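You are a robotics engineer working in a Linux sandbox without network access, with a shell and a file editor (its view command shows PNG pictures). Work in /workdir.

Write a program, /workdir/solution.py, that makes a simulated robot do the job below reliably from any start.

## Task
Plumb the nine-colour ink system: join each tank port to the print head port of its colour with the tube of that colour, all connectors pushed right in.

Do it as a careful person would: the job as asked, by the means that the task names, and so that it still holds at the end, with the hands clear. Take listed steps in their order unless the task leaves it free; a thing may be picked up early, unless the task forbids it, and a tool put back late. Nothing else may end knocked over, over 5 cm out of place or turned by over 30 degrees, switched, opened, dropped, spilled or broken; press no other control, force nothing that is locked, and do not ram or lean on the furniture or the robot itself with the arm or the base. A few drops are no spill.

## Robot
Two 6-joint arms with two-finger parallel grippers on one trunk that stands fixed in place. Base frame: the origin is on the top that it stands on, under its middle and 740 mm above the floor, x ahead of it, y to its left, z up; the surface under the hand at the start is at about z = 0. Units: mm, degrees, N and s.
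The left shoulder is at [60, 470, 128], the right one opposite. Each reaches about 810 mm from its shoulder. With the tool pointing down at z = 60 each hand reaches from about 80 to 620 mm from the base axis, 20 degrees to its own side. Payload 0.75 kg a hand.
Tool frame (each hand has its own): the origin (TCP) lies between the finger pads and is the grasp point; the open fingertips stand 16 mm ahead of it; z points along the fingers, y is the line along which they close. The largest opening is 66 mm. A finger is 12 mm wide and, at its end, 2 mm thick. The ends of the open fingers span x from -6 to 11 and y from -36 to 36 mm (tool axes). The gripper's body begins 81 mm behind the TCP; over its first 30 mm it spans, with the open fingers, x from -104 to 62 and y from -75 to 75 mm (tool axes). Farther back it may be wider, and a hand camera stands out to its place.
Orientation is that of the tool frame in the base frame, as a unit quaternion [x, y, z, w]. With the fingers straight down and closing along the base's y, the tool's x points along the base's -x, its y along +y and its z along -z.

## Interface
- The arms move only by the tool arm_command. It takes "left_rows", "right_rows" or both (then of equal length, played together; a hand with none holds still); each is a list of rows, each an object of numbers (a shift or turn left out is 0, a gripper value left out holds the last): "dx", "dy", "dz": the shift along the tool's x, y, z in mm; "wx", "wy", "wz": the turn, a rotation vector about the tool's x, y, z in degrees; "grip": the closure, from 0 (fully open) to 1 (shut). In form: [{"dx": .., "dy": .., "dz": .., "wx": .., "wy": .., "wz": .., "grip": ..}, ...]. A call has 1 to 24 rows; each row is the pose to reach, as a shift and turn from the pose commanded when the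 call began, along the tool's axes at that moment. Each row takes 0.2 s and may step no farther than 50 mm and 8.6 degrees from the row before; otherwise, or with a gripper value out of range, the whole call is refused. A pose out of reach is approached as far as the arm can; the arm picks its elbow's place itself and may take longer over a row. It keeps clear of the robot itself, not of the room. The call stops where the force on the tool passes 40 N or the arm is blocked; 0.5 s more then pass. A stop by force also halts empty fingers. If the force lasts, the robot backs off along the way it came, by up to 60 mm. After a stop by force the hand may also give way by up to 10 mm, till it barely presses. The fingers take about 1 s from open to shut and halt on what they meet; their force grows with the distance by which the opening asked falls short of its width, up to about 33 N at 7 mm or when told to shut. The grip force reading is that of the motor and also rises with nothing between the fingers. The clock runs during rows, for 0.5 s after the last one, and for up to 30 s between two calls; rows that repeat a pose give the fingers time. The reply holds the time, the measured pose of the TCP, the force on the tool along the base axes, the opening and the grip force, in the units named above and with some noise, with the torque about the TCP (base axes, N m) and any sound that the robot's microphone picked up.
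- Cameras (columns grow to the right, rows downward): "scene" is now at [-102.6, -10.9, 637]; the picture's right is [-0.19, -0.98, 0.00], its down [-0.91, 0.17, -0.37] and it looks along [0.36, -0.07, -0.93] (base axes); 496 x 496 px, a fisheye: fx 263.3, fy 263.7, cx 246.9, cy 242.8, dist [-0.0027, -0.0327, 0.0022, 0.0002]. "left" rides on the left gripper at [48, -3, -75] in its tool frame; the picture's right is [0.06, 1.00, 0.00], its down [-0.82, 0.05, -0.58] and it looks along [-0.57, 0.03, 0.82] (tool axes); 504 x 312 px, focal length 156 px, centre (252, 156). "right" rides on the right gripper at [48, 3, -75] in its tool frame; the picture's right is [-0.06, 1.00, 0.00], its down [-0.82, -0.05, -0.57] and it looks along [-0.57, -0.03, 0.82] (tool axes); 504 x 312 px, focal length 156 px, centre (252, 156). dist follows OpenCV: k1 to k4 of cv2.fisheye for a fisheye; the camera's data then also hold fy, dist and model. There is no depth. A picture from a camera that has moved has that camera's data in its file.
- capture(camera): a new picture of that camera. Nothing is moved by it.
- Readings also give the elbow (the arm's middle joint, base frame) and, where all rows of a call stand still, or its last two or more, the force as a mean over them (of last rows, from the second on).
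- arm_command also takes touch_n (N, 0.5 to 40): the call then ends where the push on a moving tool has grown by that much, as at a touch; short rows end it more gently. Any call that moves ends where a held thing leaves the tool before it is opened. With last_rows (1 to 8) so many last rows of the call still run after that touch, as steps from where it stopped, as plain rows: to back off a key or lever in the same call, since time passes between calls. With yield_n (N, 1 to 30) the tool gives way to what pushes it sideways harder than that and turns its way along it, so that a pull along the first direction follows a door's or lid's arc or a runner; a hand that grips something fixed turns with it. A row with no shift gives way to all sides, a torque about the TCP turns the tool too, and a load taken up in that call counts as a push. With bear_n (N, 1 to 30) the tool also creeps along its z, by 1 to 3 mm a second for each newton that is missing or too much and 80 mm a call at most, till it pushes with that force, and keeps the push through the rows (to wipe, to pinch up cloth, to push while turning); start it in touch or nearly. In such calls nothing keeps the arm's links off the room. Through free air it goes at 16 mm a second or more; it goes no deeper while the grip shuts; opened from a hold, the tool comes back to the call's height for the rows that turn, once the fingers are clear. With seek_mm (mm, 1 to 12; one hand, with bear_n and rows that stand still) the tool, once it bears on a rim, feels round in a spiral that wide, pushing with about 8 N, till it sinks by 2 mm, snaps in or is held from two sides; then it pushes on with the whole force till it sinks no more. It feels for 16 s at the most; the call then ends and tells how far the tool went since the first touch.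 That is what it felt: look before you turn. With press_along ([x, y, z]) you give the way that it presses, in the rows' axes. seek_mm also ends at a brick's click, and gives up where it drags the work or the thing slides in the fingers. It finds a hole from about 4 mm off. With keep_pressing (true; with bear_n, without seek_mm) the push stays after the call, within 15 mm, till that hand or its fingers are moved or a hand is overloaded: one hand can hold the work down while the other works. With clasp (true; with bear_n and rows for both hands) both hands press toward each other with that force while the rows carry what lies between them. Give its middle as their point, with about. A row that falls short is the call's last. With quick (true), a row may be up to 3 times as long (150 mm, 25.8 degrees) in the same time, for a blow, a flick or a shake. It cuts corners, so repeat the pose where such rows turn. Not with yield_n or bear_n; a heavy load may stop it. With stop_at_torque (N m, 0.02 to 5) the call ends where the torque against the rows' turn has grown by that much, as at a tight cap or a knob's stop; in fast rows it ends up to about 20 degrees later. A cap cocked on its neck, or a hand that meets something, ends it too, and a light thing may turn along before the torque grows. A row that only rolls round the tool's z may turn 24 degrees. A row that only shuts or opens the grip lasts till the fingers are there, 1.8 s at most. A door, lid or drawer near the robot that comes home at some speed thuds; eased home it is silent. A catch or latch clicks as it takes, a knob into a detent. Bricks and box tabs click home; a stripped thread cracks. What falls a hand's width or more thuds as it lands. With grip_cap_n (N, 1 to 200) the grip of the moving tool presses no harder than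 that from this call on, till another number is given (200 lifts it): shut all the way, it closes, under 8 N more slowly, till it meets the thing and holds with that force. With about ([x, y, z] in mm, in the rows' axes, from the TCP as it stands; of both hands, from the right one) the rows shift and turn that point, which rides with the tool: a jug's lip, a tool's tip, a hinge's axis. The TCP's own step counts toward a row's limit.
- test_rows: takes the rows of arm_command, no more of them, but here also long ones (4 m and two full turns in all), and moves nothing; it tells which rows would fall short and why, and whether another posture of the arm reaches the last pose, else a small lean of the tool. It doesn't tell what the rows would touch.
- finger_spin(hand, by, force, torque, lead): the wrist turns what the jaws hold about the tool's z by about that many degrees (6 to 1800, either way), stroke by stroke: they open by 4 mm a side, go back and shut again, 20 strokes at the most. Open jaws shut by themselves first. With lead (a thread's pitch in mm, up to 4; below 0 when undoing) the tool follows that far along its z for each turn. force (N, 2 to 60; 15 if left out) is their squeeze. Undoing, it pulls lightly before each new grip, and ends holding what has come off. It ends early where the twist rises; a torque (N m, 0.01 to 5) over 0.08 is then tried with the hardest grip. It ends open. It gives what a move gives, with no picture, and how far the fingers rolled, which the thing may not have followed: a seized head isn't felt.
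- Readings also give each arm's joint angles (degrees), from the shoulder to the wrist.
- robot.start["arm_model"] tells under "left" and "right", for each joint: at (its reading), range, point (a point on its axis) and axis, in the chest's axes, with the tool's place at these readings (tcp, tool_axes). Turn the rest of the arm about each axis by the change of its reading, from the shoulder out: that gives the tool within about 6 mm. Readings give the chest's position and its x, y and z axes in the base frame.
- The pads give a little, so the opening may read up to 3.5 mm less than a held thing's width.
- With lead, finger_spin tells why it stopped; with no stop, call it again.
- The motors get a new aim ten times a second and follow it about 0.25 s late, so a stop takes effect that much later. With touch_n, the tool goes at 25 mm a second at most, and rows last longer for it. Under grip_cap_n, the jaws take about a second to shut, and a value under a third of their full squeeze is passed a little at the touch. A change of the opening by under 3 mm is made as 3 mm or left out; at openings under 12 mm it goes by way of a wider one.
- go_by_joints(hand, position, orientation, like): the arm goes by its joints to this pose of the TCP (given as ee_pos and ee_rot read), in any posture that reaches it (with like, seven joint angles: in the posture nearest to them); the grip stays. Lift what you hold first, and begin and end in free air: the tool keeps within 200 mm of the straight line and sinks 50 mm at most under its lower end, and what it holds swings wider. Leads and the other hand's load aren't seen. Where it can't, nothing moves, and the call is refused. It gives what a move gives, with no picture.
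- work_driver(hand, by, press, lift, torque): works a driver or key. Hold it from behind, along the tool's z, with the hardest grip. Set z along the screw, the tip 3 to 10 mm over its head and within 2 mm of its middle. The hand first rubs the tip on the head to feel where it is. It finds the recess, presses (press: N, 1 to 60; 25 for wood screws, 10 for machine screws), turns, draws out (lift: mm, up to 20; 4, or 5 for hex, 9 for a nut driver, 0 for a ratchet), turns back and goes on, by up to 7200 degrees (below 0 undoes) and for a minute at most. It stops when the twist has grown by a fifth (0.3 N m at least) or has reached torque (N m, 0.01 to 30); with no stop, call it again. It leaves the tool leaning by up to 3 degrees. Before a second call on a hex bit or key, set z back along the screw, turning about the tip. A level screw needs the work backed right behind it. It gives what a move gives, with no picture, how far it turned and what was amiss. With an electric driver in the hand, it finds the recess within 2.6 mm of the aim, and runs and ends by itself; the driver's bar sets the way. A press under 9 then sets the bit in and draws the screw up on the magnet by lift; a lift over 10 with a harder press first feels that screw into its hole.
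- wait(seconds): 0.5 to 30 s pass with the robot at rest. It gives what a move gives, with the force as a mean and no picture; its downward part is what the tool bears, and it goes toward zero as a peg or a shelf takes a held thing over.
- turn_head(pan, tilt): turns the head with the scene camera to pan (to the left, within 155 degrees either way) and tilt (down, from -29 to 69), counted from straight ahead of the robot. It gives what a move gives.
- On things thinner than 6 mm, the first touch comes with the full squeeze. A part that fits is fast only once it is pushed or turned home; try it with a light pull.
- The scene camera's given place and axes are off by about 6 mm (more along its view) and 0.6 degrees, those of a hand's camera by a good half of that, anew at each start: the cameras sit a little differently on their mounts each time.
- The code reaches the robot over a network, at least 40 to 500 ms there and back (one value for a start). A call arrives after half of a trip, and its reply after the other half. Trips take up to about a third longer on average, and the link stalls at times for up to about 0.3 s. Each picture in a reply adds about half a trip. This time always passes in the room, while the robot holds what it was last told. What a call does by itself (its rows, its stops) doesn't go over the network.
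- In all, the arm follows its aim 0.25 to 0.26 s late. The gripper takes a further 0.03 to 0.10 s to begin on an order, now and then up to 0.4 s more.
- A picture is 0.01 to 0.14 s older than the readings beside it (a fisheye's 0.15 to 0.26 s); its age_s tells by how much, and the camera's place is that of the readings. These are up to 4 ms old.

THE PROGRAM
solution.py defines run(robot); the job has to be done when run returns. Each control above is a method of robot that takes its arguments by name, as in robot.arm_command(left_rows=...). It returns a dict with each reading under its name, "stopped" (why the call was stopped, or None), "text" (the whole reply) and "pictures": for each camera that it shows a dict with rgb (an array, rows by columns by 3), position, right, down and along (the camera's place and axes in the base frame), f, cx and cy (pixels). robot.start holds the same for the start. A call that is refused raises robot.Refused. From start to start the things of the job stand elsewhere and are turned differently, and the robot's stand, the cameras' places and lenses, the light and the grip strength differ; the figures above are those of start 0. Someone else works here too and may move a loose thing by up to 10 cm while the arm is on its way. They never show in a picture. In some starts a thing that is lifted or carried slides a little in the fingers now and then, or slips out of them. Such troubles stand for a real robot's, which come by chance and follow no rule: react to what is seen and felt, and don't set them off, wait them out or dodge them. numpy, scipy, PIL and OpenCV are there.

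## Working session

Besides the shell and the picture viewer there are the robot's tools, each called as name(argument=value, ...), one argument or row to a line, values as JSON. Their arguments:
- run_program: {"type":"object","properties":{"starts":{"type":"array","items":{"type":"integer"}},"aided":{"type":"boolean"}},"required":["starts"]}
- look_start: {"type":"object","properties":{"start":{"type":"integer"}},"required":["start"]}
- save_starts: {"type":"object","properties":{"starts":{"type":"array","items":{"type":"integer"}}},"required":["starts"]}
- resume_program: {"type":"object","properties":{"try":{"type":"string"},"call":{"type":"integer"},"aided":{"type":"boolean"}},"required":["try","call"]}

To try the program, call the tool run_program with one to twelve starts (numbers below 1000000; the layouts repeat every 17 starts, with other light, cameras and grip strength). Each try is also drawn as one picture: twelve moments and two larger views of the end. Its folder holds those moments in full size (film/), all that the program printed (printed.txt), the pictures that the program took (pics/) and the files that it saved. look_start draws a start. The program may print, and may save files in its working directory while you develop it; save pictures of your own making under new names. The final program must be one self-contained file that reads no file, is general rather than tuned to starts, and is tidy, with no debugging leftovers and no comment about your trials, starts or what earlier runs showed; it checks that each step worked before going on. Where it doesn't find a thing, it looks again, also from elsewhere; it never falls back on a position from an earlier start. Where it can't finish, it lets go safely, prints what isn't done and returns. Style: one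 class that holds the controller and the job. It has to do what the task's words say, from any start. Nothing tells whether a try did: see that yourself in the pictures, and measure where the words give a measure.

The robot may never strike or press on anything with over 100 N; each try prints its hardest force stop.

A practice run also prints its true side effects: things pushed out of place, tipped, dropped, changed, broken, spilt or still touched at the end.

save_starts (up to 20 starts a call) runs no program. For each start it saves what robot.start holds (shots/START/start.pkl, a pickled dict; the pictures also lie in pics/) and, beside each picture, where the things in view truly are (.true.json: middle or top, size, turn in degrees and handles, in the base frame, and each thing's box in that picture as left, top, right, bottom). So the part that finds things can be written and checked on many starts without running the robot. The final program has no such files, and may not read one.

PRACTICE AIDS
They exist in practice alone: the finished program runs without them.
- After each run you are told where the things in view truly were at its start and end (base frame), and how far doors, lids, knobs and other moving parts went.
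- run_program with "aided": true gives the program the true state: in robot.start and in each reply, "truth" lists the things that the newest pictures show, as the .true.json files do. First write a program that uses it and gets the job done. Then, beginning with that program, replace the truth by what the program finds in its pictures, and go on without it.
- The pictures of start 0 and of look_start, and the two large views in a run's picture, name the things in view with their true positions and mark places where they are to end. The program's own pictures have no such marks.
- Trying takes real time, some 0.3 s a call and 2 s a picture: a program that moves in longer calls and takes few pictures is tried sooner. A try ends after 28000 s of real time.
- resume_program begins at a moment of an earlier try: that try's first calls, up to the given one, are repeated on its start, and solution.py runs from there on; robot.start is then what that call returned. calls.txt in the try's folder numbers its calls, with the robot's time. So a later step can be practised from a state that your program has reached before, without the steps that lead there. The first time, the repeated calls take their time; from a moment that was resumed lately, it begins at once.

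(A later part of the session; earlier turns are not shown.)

View /workdir/pics/b.png

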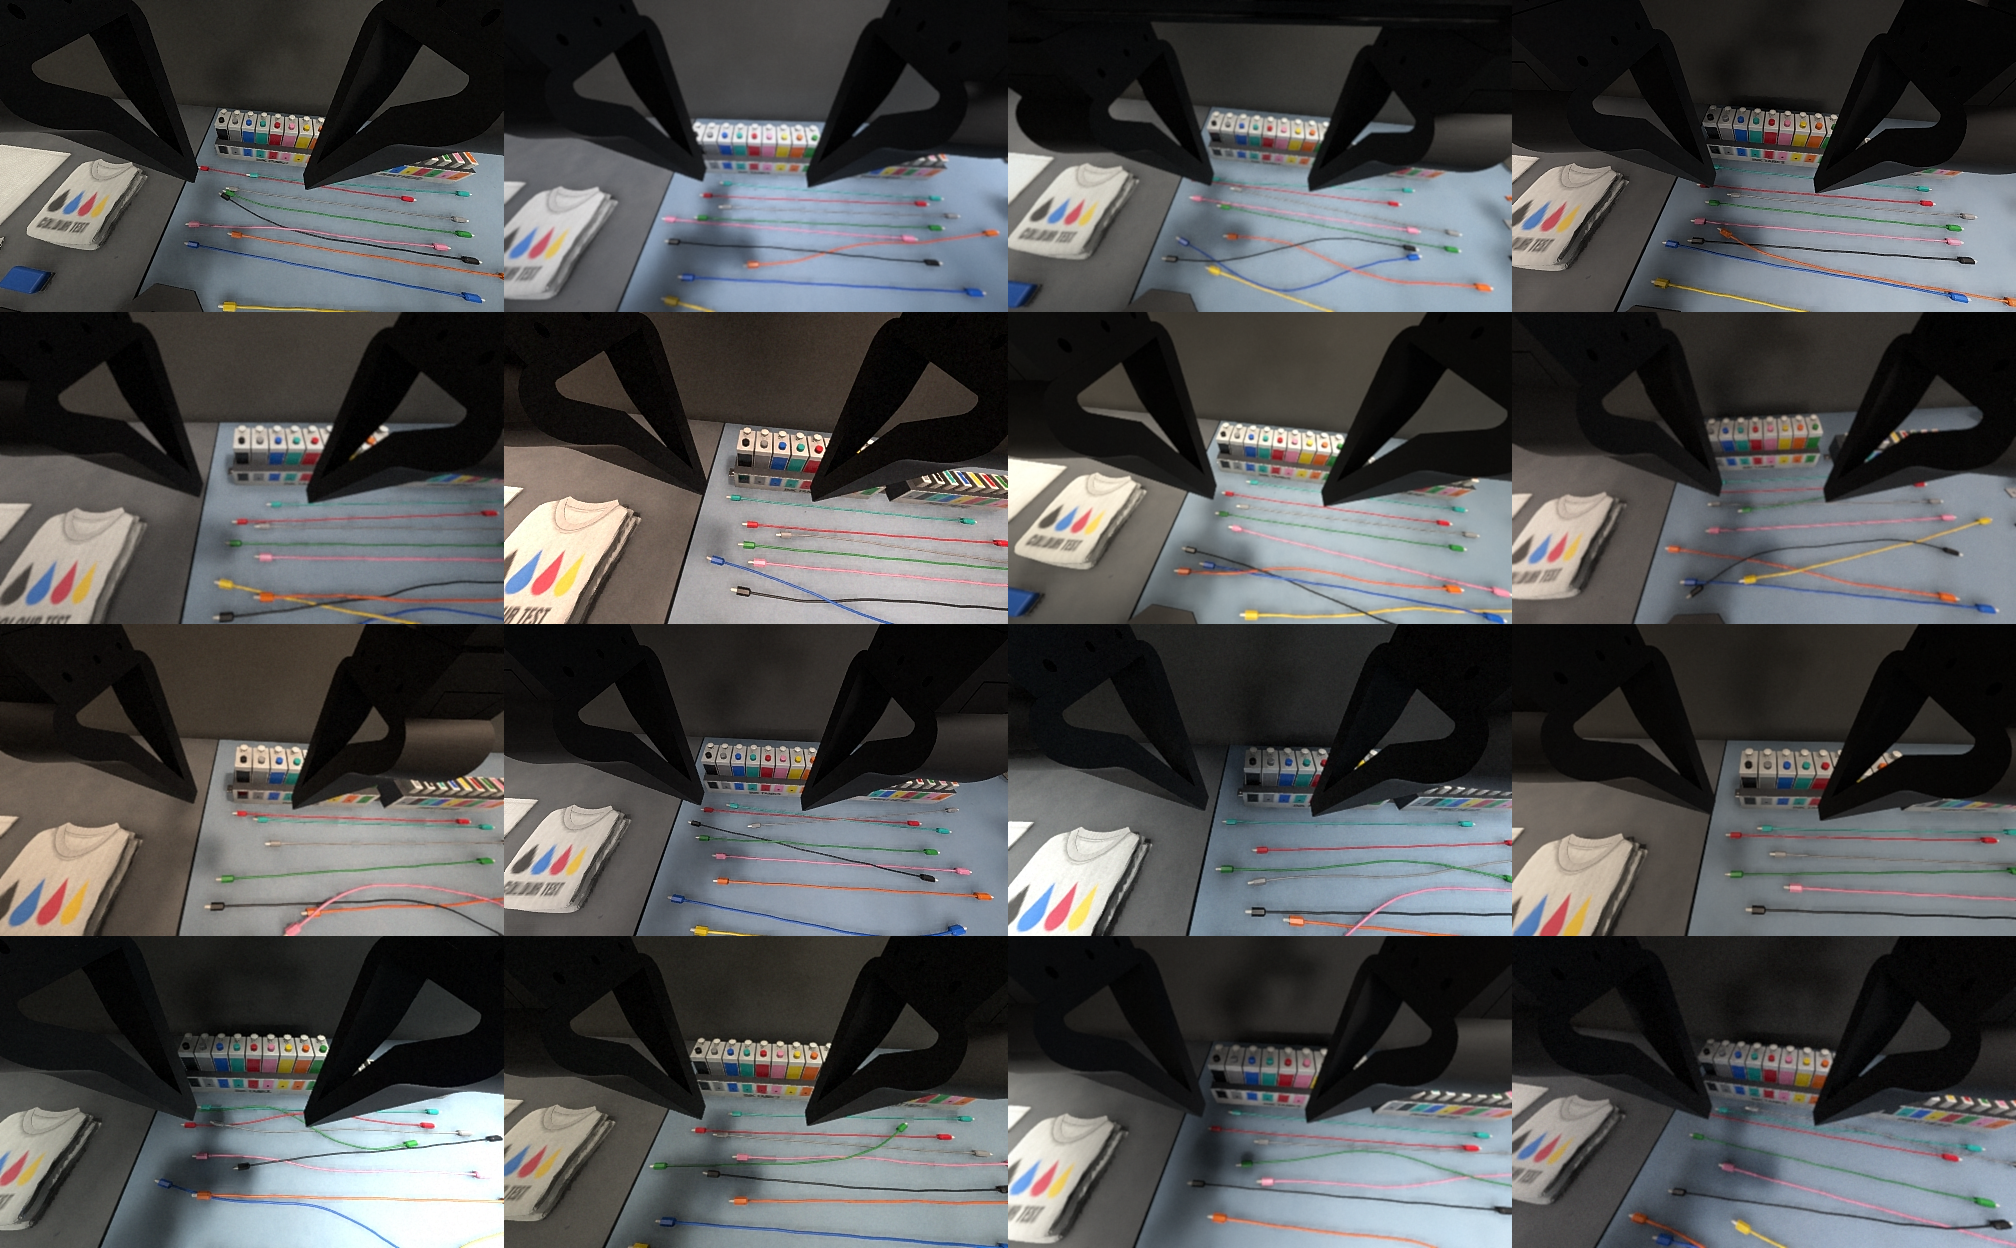

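```bash
mkdir -p /workdir/dev; cd /workdir; cat > dev/cam.py <<'E'
import numpy as np, cv2, json, pickle
def basis(p): return np.array([p['right'],p['down'],p['along']],float)
def project(p,X):
    X=np.asarray(X,float); c=(X-np.asarray(p['position']))@basis(p).T
    if p.get('model')=='fisheye':
        r=np.hypot(c[...,0],c[...,1]); th=np.arctan2(r,c[...,2]); k=p['dist']
        td=th*(1+k[0]*th**2+k[1]*th**4+k[2]*th**6+k[3]*th**8); s=td/np.maximum(r,1e-9)
        return np.stack([p['cx']+p['f']*c[...,0]*s,p['cy']+p['fy']*c[...,1]*s],-1)
    z=np.maximum(c[...,2],1e-3)
    return np.stack([p['cx']+p['f']*c[...,0]/z,p['cy']+p['f']*c[...,1]/z],-1)
def ortho(p,z,x0=50,x1=700,y0=-350,y1=560,s=1.5,rgb=None):
    xs=np.arange(x1,x0,-1/s); ys=np.arange(y1,y0,-1/s)
    X,Y=np.meshgrid(xs,ys,indexing='ij')
    uv=project(p,np.stack([X,Y,np.full_like(X,z)],-1)).astype(np.float32)
    return cv2.remap(p['rgb'] if rgb is None else rgb,uv[...,0],uv[...,1],cv2.INTER_CUBIC)
def load(path):
    p=json.load(open(path+'.json')); p['rgb']=cv2.imread(path+'.png')[...,::-1].copy(); return p
E
python3 -c "
import sys; sys.path.insert(0,'dev')
from cam import *
ims=[]
for i in [0,1,2,8,10,11]:
    p=load(f'shots/{i}/pics/000_scene'); o=ortho(p,3,s=1).copy()
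    for x in range(100,700,100): cv2.putText(o,str(x),(0,700-x),0,0.4,(255,0,0)); o[700-x,::6]=(255,0,0)
    for y in range(-300,560,100): cv2.putText(o,str(y),(560-y,12),0,0.4,(255,0,0)); o[::6,560-y]=(255,0,0)
    ims.append(o)
cv2.imwrite('pics/a.png',np.vstack([np.hstack(ims[k:k+2]) for k in (0,2,4)])[...,::-1])
"
```

```text
(no output)
```

View /workdir/pics/a.png

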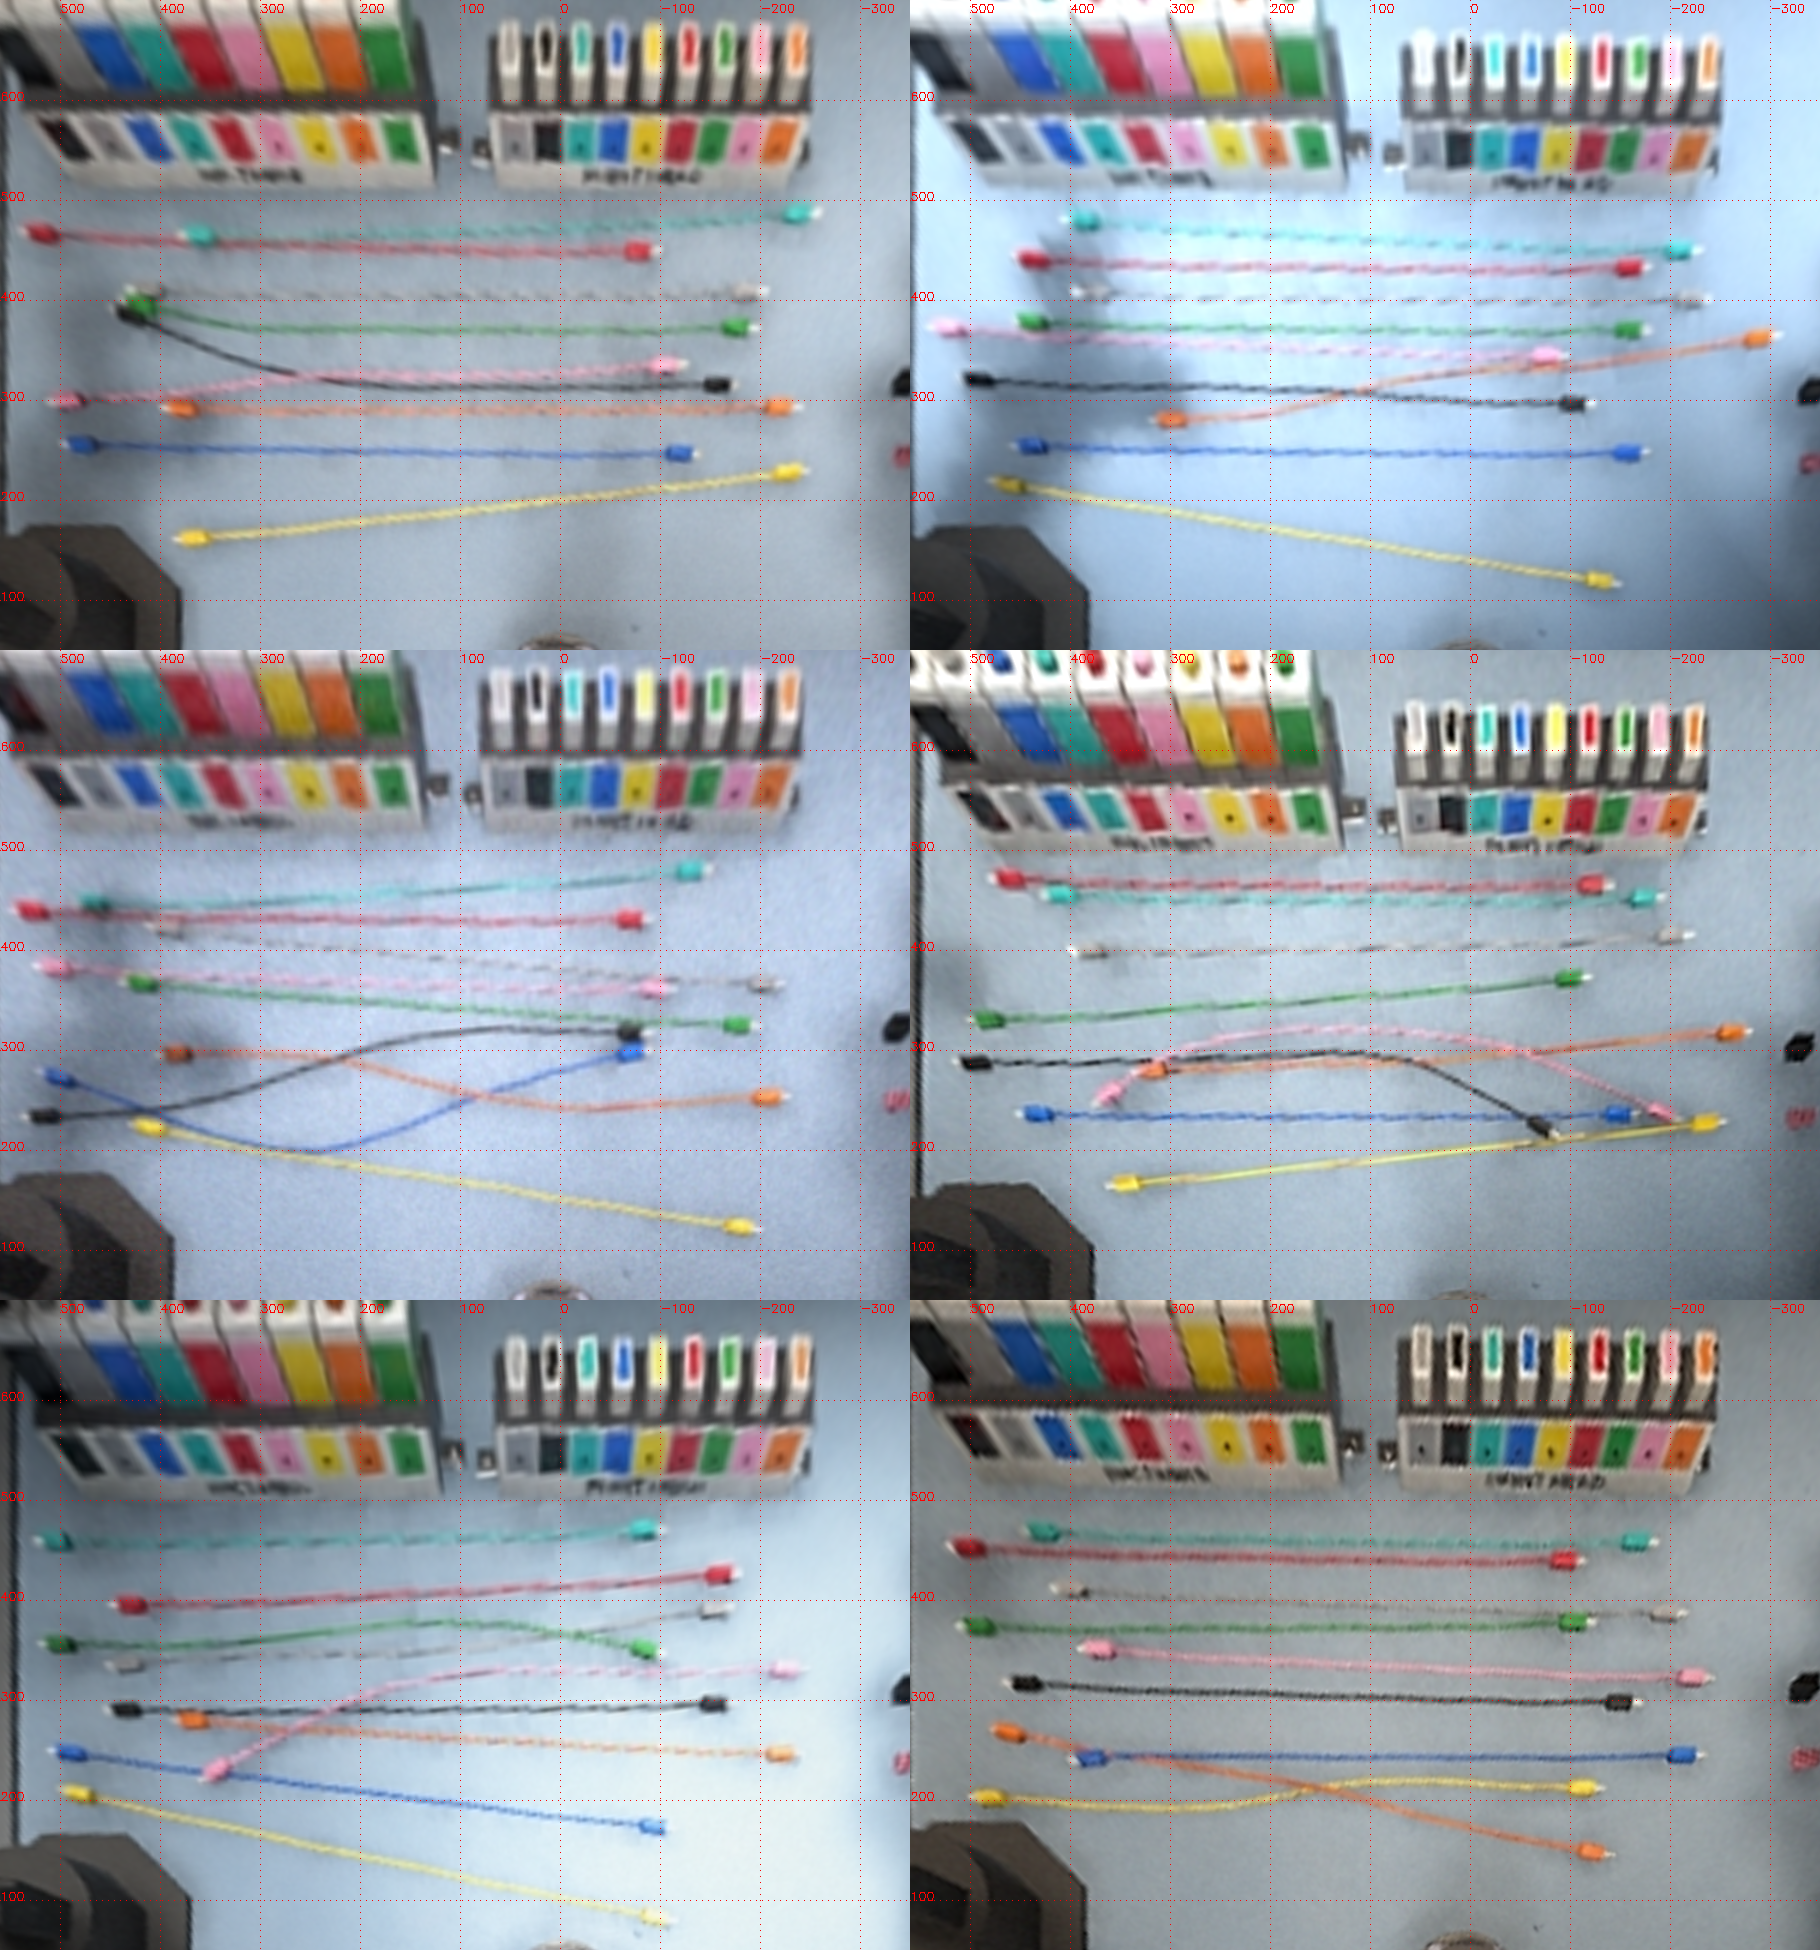

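```bash
cd /workdir; cat > dev/base.py <<'E'
import pickle, time
import numpy as np
from scipy.spatial.transform import Rotation as Rot

def tool_R(yaw, pitch):
    down = np.array([[-1,0,0],[0,1,0],[0,0,-1.]])
    return Rot.from_euler('ZY', [yaw, -pitch], degrees=True).as_matrix() @ down

class Base:
    def __init__(s, robot):
        s.robot = robot; s.last = robot.start; s.log = []
    def pose(s, h):
        return np.array(s.last[h+'_ee_pos']), Rot.from_quat(s.last[h+'_ee_rot']).as_matrix()
    def rows(s, h, p, R, step=40, ang=8, grip=None):
        p0, R0 = s.pose(h)
        d = R0.T @ (np.array(p) - p0); w = Rot.from_matrix(R0.T @ R).as_rotvec(degrees=True)
        n = int(max(1, np.ceil(np.linalg.norm(d)/step), np.ceil(np.linalg.norm(w)/ang)))
        out = []
        for i in range(1, n+1):
            t = i/n
            r = dict(zip(('dx','dy','dz','wx','wy','wz'), map(float, np.r_[d*t, w*t])))
            if grip is not None: r['grip'] = grip
            out.append(r)
        return out
    def call(s, name, tag='', **kw):
        t = time.time()
        r = getattr(s.robot, name)(**kw)
        if 'left_ee_pos' in r: s.last = r
        s.log.append((tag, name, kw, r))
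        print('##', len(s.log)-1, tag, name, 'clock', r.get('clock'), 'stopped', r.get('stopped'), 'pics', list(r.get('pictures', {})), round(time.time()-t, 1))
        return r
    def move(s, h, p, R, tag='', step=40, grip=None, **kw):
        r = s.call('arm_command', tag, **{h+'_rows': s.rows(h, p, R, step, grip=grip)}, **kw)
        q, Q = s.pose(h)
        print('   err', np.round(q-p, 1), np.round(Rot.from_matrix(Q @ R.T).as_rotvec(degrees=True), 1), 'F', r[h+'_wrist_force'], 'w', r[h+'_grip_width'], 'q', r[h+'_joint angles'])
        return r
    def save(s):
        pickle.dump((s.robot.start, s.log), open('log.pkl', 'wb'))
E
cat dev/base.py > solution.py; cat >> solution.py <<'E'

def run(robot):
    b = Base(robot)
    try:
        r = b.move('left', [400, 330, 120], tool_R(0, 20))
        print(r['text']); print(r.keys())
        b.move('left', [400, 330, 120], tool_R(0, 20))
        b.move('left', [450, 330, 60], tool_R(0, 30))
        b.move('left', [450, 200, 60], tool_R(0, 30))
        b.move('left', [460, 200, 45], tool_R(0, 40))
        b.move('left', [440, 260, 70], tool_R(-30, 30))
        b.move('left', [350, 400, 150], tool_R(0, 20))
        b.move('right', [400, -180, 150], tool_R(0, 20))
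        b.move('right', [450, -150, 60], tool_R(0, 30))
        b.move('right', [450, 0, 60], tool_R(0, 30))
        b.move('right', [460, 0, 45], tool_R(0, 40))
        r = b.call('capture', camera='right'); print(r['text']); print(r.keys())
        r = b.call('turn_head', pan=15, tilt=50); print(r['text'])
        r = b.call('wait', seconds=0.5); print(r['text'])
        print(robot.test_rows(left_rows=[dict(dx=-400.)])['text'])
    finally:
        b.save()
E
```

```text
(no output)
```

run_program(
  starts=[0],
  aided=true,
)

```text
start 0: the program ran to its end; ended at 22 s after 15 calls; force stops 0; side effects: none; picture: runs/002_start0/film.png
truly, at the start (base frame, mm): yellow ink tube middle [183.0, 65.0, 3.0]; yellow tube connector middle [150.0, 356.0, 6.0], turned 6.0 degrees; yellow tube connector middle [215.0, -226.0, 6.0], turned 6.0 degrees; blue ink tube middle [237.0, 171.0, 3.0]; blue tube connector middle [241.0, 464.0, 6.0], turned -1.0 degrees; blue tube connector middle [233.0, -122.0, 6.0], turned -1.0 degrees; orange ink tube middle [278.0, 75.0, 3.0]; orange tube connector middle [276.0, 368.0, 6.0], turned 0.0 degrees; orange tube connector middle [279.0, -218.0, 6.0], turned 0.0 degrees; black ink tube middle [310.0, 134.0, 3.0]; black tube connector middle [366.0, 418.0, 6.0], turned -22.0 degrees; black tube connector middle [300.0, -158.0, 6.0], turned 0.0 degrees; pink ink tube middle [306.0, 186.0, 3.0]; pink tube connector middle [283.0, 478.0, 6.0], turned 5.0 degrees; pink tube connector middle [318.0, -107.0, 6.0], turned 2.0 degrees; green ink tube middle [357.0, 117.0, 3.0]
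truly, at the end (base frame, mm): yellow ink tube middle [183.0, 65.0, 3.0]; yellow tube connector middle [150.0, 356.0, 6.0], turned 6.0 degrees; yellow tube connector middle [215.0, -226.0, 6.0], turned 6.0 degrees; blue ink tube middle [237.0, 171.0, 3.0]; blue tube connector middle [241.0, 464.0, 6.0], turned -1.0 degrees; blue tube connector middle [233.0, -122.0, 6.0], turned -1.0 degrees; orange ink tube middle [278.0, 75.0, 3.0]; orange tube connector middle [276.0, 368.0, 6.0], turned 0.0 degrees; orange tube connector middle [279.0, -218.0, 6.0], turned 0.0 degrees; black ink tube middle [310.0, 134.0, 3.0]; black tube connector middle [366.0, 418.0, 6.0], turned -22.0 degrees; black tube connector middle [300.0, -158.0, 6.0], turned 0.0 degrees; pink ink tube middle [306.0, 186.0, 3.0]; pink tube connector middle [283.0, 478.0, 6.0], turned 5.0 degrees; pink tube connector middle [318.0, -107.0, 6.0], turned 2.0 degrees; green ink tube middle [357.0, 117.0, 3.0]
ics [] 1.5
   err [-1.7 -4.8 -1.1] [-0.5  0.3 -0.3] F [-4.4, -4.2, -1.8] w 65.9 q [46.7, 9.0, 0.0, 96.1, -16.5, 62.6, 52.9]
## 8  arm_command clock 15.0 stopped None pics [] 1.6
   err [1.7 1.8 2.1] [-0.1 -0.  -0. ] F [-4.0, -3.9, 1.1] w 65.9 q [47.8, 23.1, 0.0, 96.0, -32.0, 44.5, 67.6]
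## 9  arm_command clock 16.6 stopped None pics [] 0.9
   err [ 1.6 -1.2 -2. ] [-0.3 -0.3  0.3] F [-5.5, -10.5, -0.4] w 65.9 q [58.2, 46.5, 0.0, 55.2, -28.5, 64.3, 67.2]
## 10  arm_command clock 17.8 stopped None pics [] 0.8
   err [1.  3.6 1.8] [ 0.7  0.1 -0.3] F [1.6, 2.9, 1.3] w 65.9 q [59.9, 46.7, 0.0, 60.8, -40.8, 57.1, 78.5]
## 11  capture clock None stopped None pics ['right'] 0.8
taken
dict_keys(['stopped', 'text', 'taken', 'truth', 'pictures'])
## 12  turn_head clock 19.8 stopped None pics [] 0.9
clock: 19.8
left_ee_pos: [348.9, 400.2, 153.1]
left_ee_rot: [0.0, 0.985, -0.003, 0.173]
left_wrist_force: [3.8, -0.3, -0.6]
left_torque: [-0.07, -0.09, -0.05]
left_grip_width: 65.9
left_grasp_force: 0.1
left_joint angles: [17.2, -21.7, 0.0, 128.7, -6.7, 53.9, 20.2]
left_elbow: [6.9, 485.9, 428.9]
right_ee_pos: [460.6, 3.8, 46.3]
right_ee_rot: [0.002, 0.94, 0.005, 0.341]
right_wrist_force: [1.5, 1.5, 1.8]
right_torque: [-0.06, 0.07, -0.12]
right_grip_width: 65.9
right_grasp_force: 0.0
right_joint angles: [60.0, 46.7, 0.0, 60.9, -41.0, 57.0, 78.6]
right_elbow: [190.0, -245.9, 290.1]
chest position: [0.2, -0.0, 127.8]
chest axes: [[1.0, 0.0, 0.0], [0.0, 1.0, 0.0], [0.0, 0.0, 1.0]]
head pan, tilt: [14.9, 50.0]
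## 13  wait clock 21.1 stopped None pics [] 1.4
clock: 21.1
left_ee_pos: [348.8, 400.3, 153.1]
left_ee_rot: [0.0, 0.985, -0.003, 0.173]
left_wrist_force: [2.7, -0.8, -1.2]
left_mean force: [3.68, -1.33, -0.82]
left_torque: [-0.05, -0.07, -0.02]
left_grip_width: 65.9
left_grasp_force: 0.1
left_joint angles: [17.2, -21.7, 0.0, 128.8, -6.7, 54.0, 20.2]
left_elbow: [6.9, 485.9, 428.9]
right_ee_pos: [460.8, 3.4, 45.9]
right_ee_rot: [0.003, 0.94, 0.004, 0.341]
right_wrist_force: [1.2, 1.6, 1.6]
right_mean force: [1.06, 1.78, 1.95]
right_torque: [-0.06, 0.08, -0.1]
right_grip_width: 65.9
right_grasp_force: 0.0
right_joint angles: [60.0, 46.7, 0.0, 61.0, -41.1, 57.0, 78.6]
right_elbow: [190.2, -244.8, 290.0]
chest position: [0.2, -0.0, 127.8]
chest axes: [[1.0, 0.0, 0.0], [0.0, 1.0, 0.0], [0.0, 0.0, 1.0]]
head pan, tilt: [15.0, 50.0]
left hand would fall short: row 1 (row 1: the arm is stretched; short by 91.0 mm and 0.0 degrees; no clear posture reaches the last pose from here)
```

```bash
cd /workdir; ls runs/002_start0 runs/002_start0/*/ | head -40; cat runs/002_start0/calls.txt | cut -c1-200| head -5; python3 - <<'E'
s=open('dev/base.py').read()
s=s.replace("        print('##',","        s.say('##',").replace("        print('   err'","        s.say('   err'")
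s=s.replace("    def pose(s, h):","    def say(s, *a):\n        print(*a, file=open('notes.txt', 'a'))\n    def snap(s, c, tag=''):\n        return s.call('capture', tag, camera=c)['pictures'][c]\n    def pose(s, h):")
open('dev/base.py','w').write(s)
E
cat dev/base.py > solution.py; cat >> solution.py <<'E'

def run(robot):
    b = Base(robot)
    try:
        for h, p, y, a in [('left',[400,330,120],0,20),('left',[450,330,60],0,30),('left',[450,200,60],0,30),('left',[470,200,40],0,40),('left',[440,260,70],-30,30),('left',[350,400,150],0,20),
                           ('right',[400,-180,150],0,20),('right',[450,-150,60],0,30),('right',[450,0,60],0,30),('right',[470,0,40],0,40)]:
            b.move(h, p, tool_R(y, a))
            b.snap(h)
    finally:
        b.save()
E
```

```text
runs/002_start0:
calls.txt
film
film.png
log.pkl
pics
printed.txt
solution.py

runs/002_start0/film/:
00_0s.png
01_0s.png
02_6s.png
03_6s.png
04_6s.png
05_14s.png
06_14s.png
07_20s.png
08_20s.png
09_20s.png
10_22s.png
11_22s.png

runs/002_start0/pics/:
000_left.json
000_left.png
000_right.json
000_right.png
000_scene.json
000_scene.png
014_right.json
014_right.png
1 2.1 s arm_command
2 3.1 s arm_command
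3 4.2 s arm_command
4 6.2 s arm_command
5 7.4 s arm_command
```

run_program(
  starts=[0],
  aided=true,
)

```text
start 0: the program ran to its end; ended at 21 s after 20 calls; force stops 0; side effects: none; picture: runs/003_start0/film.png
truly, at the start (base frame, mm): yellow ink tube middle [183.0, 65.0, 3.0]; yellow tube connector middle [150.0, 356.0, 6.0], turned 6.0 degrees; yellow tube connector middle [215.0, -226.0, 6.0], turned 6.0 degrees; blue ink tube middle [237.0, 171.0, 3.0]; blue tube connector middle [241.0, 464.0, 6.0], turned -1.0 degrees; blue tube connector middle [233.0, -122.0, 6.0], turned -1.0 degrees; orange ink tube middle [278.0, 75.0, 3.0]; orange tube connector middle [276.0, 368.0, 6.0], turned 0.0 degrees; orange tube connector middle [279.0, -218.0, 6.0], turned 0.0 degrees; black ink tube middle [310.0, 134.0, 3.0]; black tube connector middle [366.0, 418.0, 6.0], turned -22.0 degrees; black tube connector middle [300.0, -158.0, 6.0], turned 0.0 degrees; pink ink tube middle [306.0, 186.0, 3.0]; pink tube connector middle [283.0, 478.0, 6.0], turned 5.0 degrees; pink tube connector middle [318.0, -107.0, 6.0], turned 2.0 degrees; green ink tube middle [357.0, 117.0, 3.0]
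truly, at the end (base frame, mm): yellow ink tube middle [183.0, 65.0, 3.0]; yellow tube connector middle [150.0, 356.0, 6.0], turned 6.0 degrees; yellow tube connector middle [215.0, -226.0, 6.0], turned 6.0 degrees; blue ink tube middle [237.0, 171.0, 3.0]; blue tube connector middle [241.0, 464.0, 6.0], turned -1.0 degrees; blue tube connector middle [233.0, -122.0, 6.0], turned -1.0 degrees; orange ink tube middle [278.0, 75.0, 3.0]; orange tube connector middle [276.0, 368.0, 6.0], turned 0.0 degrees; black ink tube middle [310.0, 134.0, 3.0]; black tube connector middle [366.0, 418.0, 6.0], turned -22.0 degrees; pink ink tube middle [306.0, 186.0, 3.0]; pink tube connector middle [283.0, 478.0, 6.0], turned 5.0 degrees; green ink tube middle [357.0, 117.0, 3.0]; green tube connector middle [377.0, 408.0, 6.0], turned -13.0 degrees; grey ink tube middle [390.0, 108.0, 3.0]; grey tube connector middle [390.0, 401.0, 6.0], turned 0.0 degrees
```

```bash
cd /workdir; cat runs/003_start0/notes.txt | grep -v capture | cut -c1-170; python3 -c "
import cv2,glob,numpy as np
fs=sorted(glob.glob('runs/003_start0/pics/*.png'))[3:]
ims=[cv2.resize(cv2.imread(f)[::-1,::-1],None,fx=2,fy=2,interpolation=cv2.INTER_CUBIC) for f in fs]
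cv2.imwrite('pics/a.png',np.vstack([np.hstack(ims[k:k+2]) for k in (0,2,4)]))
cv2.imwrite('pics/b.png',np.vstack([np.hstack(ims[k:k+2]) for k in (6,8)]))
"
```

```text
## 0  arm_command clock 2.1 stopped None pics [] 1.2
   err [-1.  -2.4  6.1] [-0.3 -0.3 -0.2] F [1.3, -0.5, 2.9] w 65.9 q [27.6, -5.7, 0.0, 119.1, -11.8, 49.0, 33.8]
## 2  arm_command clock 4.0 stopped None pics [] 0.9
   err [ 2.7  0.9 -1.1] [ 0.1 -0.   0.3] F [1.0, -0.3, 3.2] w 65.9 q [25.4, 6.0, 0.0, 122.8, -28.9, 26.6, 48.8]
## 4  arm_command clock 6.1 stopped None pics [] 1.0
   err [-2.8  5.1 -5.3] [0.4 0.5 0.2] F [-4.7, 5.6, 0.0] w 65.9 q [42.7, 17.1, 0.0, 107.2, -33.4, 38.3, 66.2]
## 6  arm_command clock 7.8 stopped None pics [] 0.8
   err [ 3.2 -2.9  5. ] [-0.7 -0.2  0.2] F [0.7, -1.8, 1.7] w 65.9 q [43.7, 20.6, 0.0, 108.8, -56.5, 31.9, 88.6]
## 8  arm_command clock 9.8 stopped None pics [] 1.0
   err [ -0.7  -2.5 -13.8] [ 1.4  0.5 -0.9] F [6.1, -3.4, -3.0] w 65.9 q [29.3, 8.3, 0.0, 119.8, 0.0, 23.1, -1.9]
## 10  arm_command clock 12.0 stopped None pics [] 1.4
   err [-0.4  0.2  3.3] [-1.1 -0.2 -0.2] F [5.1, -2.1, 0.2] w 65.9 q [16.6, -21.9, 0.0, 128.9, -5.7, 53.4, 19.1]
## 12  arm_command clock 15.0 stopped None pics [] 1.7
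   err [-0.7 -4.9 -2. ] [-0.5  0.5 -0.3] F [-5.3, -5.8, -1.8] w 65.9 q [46.5, 9.2, 0.0, 95.9, -16.2, 62.7, 52.6]
## 14  arm_command clock 16.8 stopped None pics [] 1.7
   err [1.8 2.  3.6] [ 0.2 -0.4 -0.3] F [-3.0, -3.3, 0.7] w 65.9 q [47.9, 22.9, 0.0, 96.1, -32.4, 44.4, 68.4]
## 16  arm_command clock 18.8 stopped None pics [] 2.1
   err [-1.   0.4 -3.4] [-0.5 -0.1  0.4] F [-6.6, -9.1, -0.5] w 65.9 q [58.5, 46.7, 0.0, 55.1, -28.3, 64.5, 67.2]
## 18  arm_command clock 20.4 stopped None pics [] 0.9
   err [1.8 3.1 5.1] [0.5 0.1 0. ] F [1.0, 2.0, 2.6] w 65.9 q [59.0, 48.1, 0.0, 58.6, -40.5, 57.2, 76.8]
```

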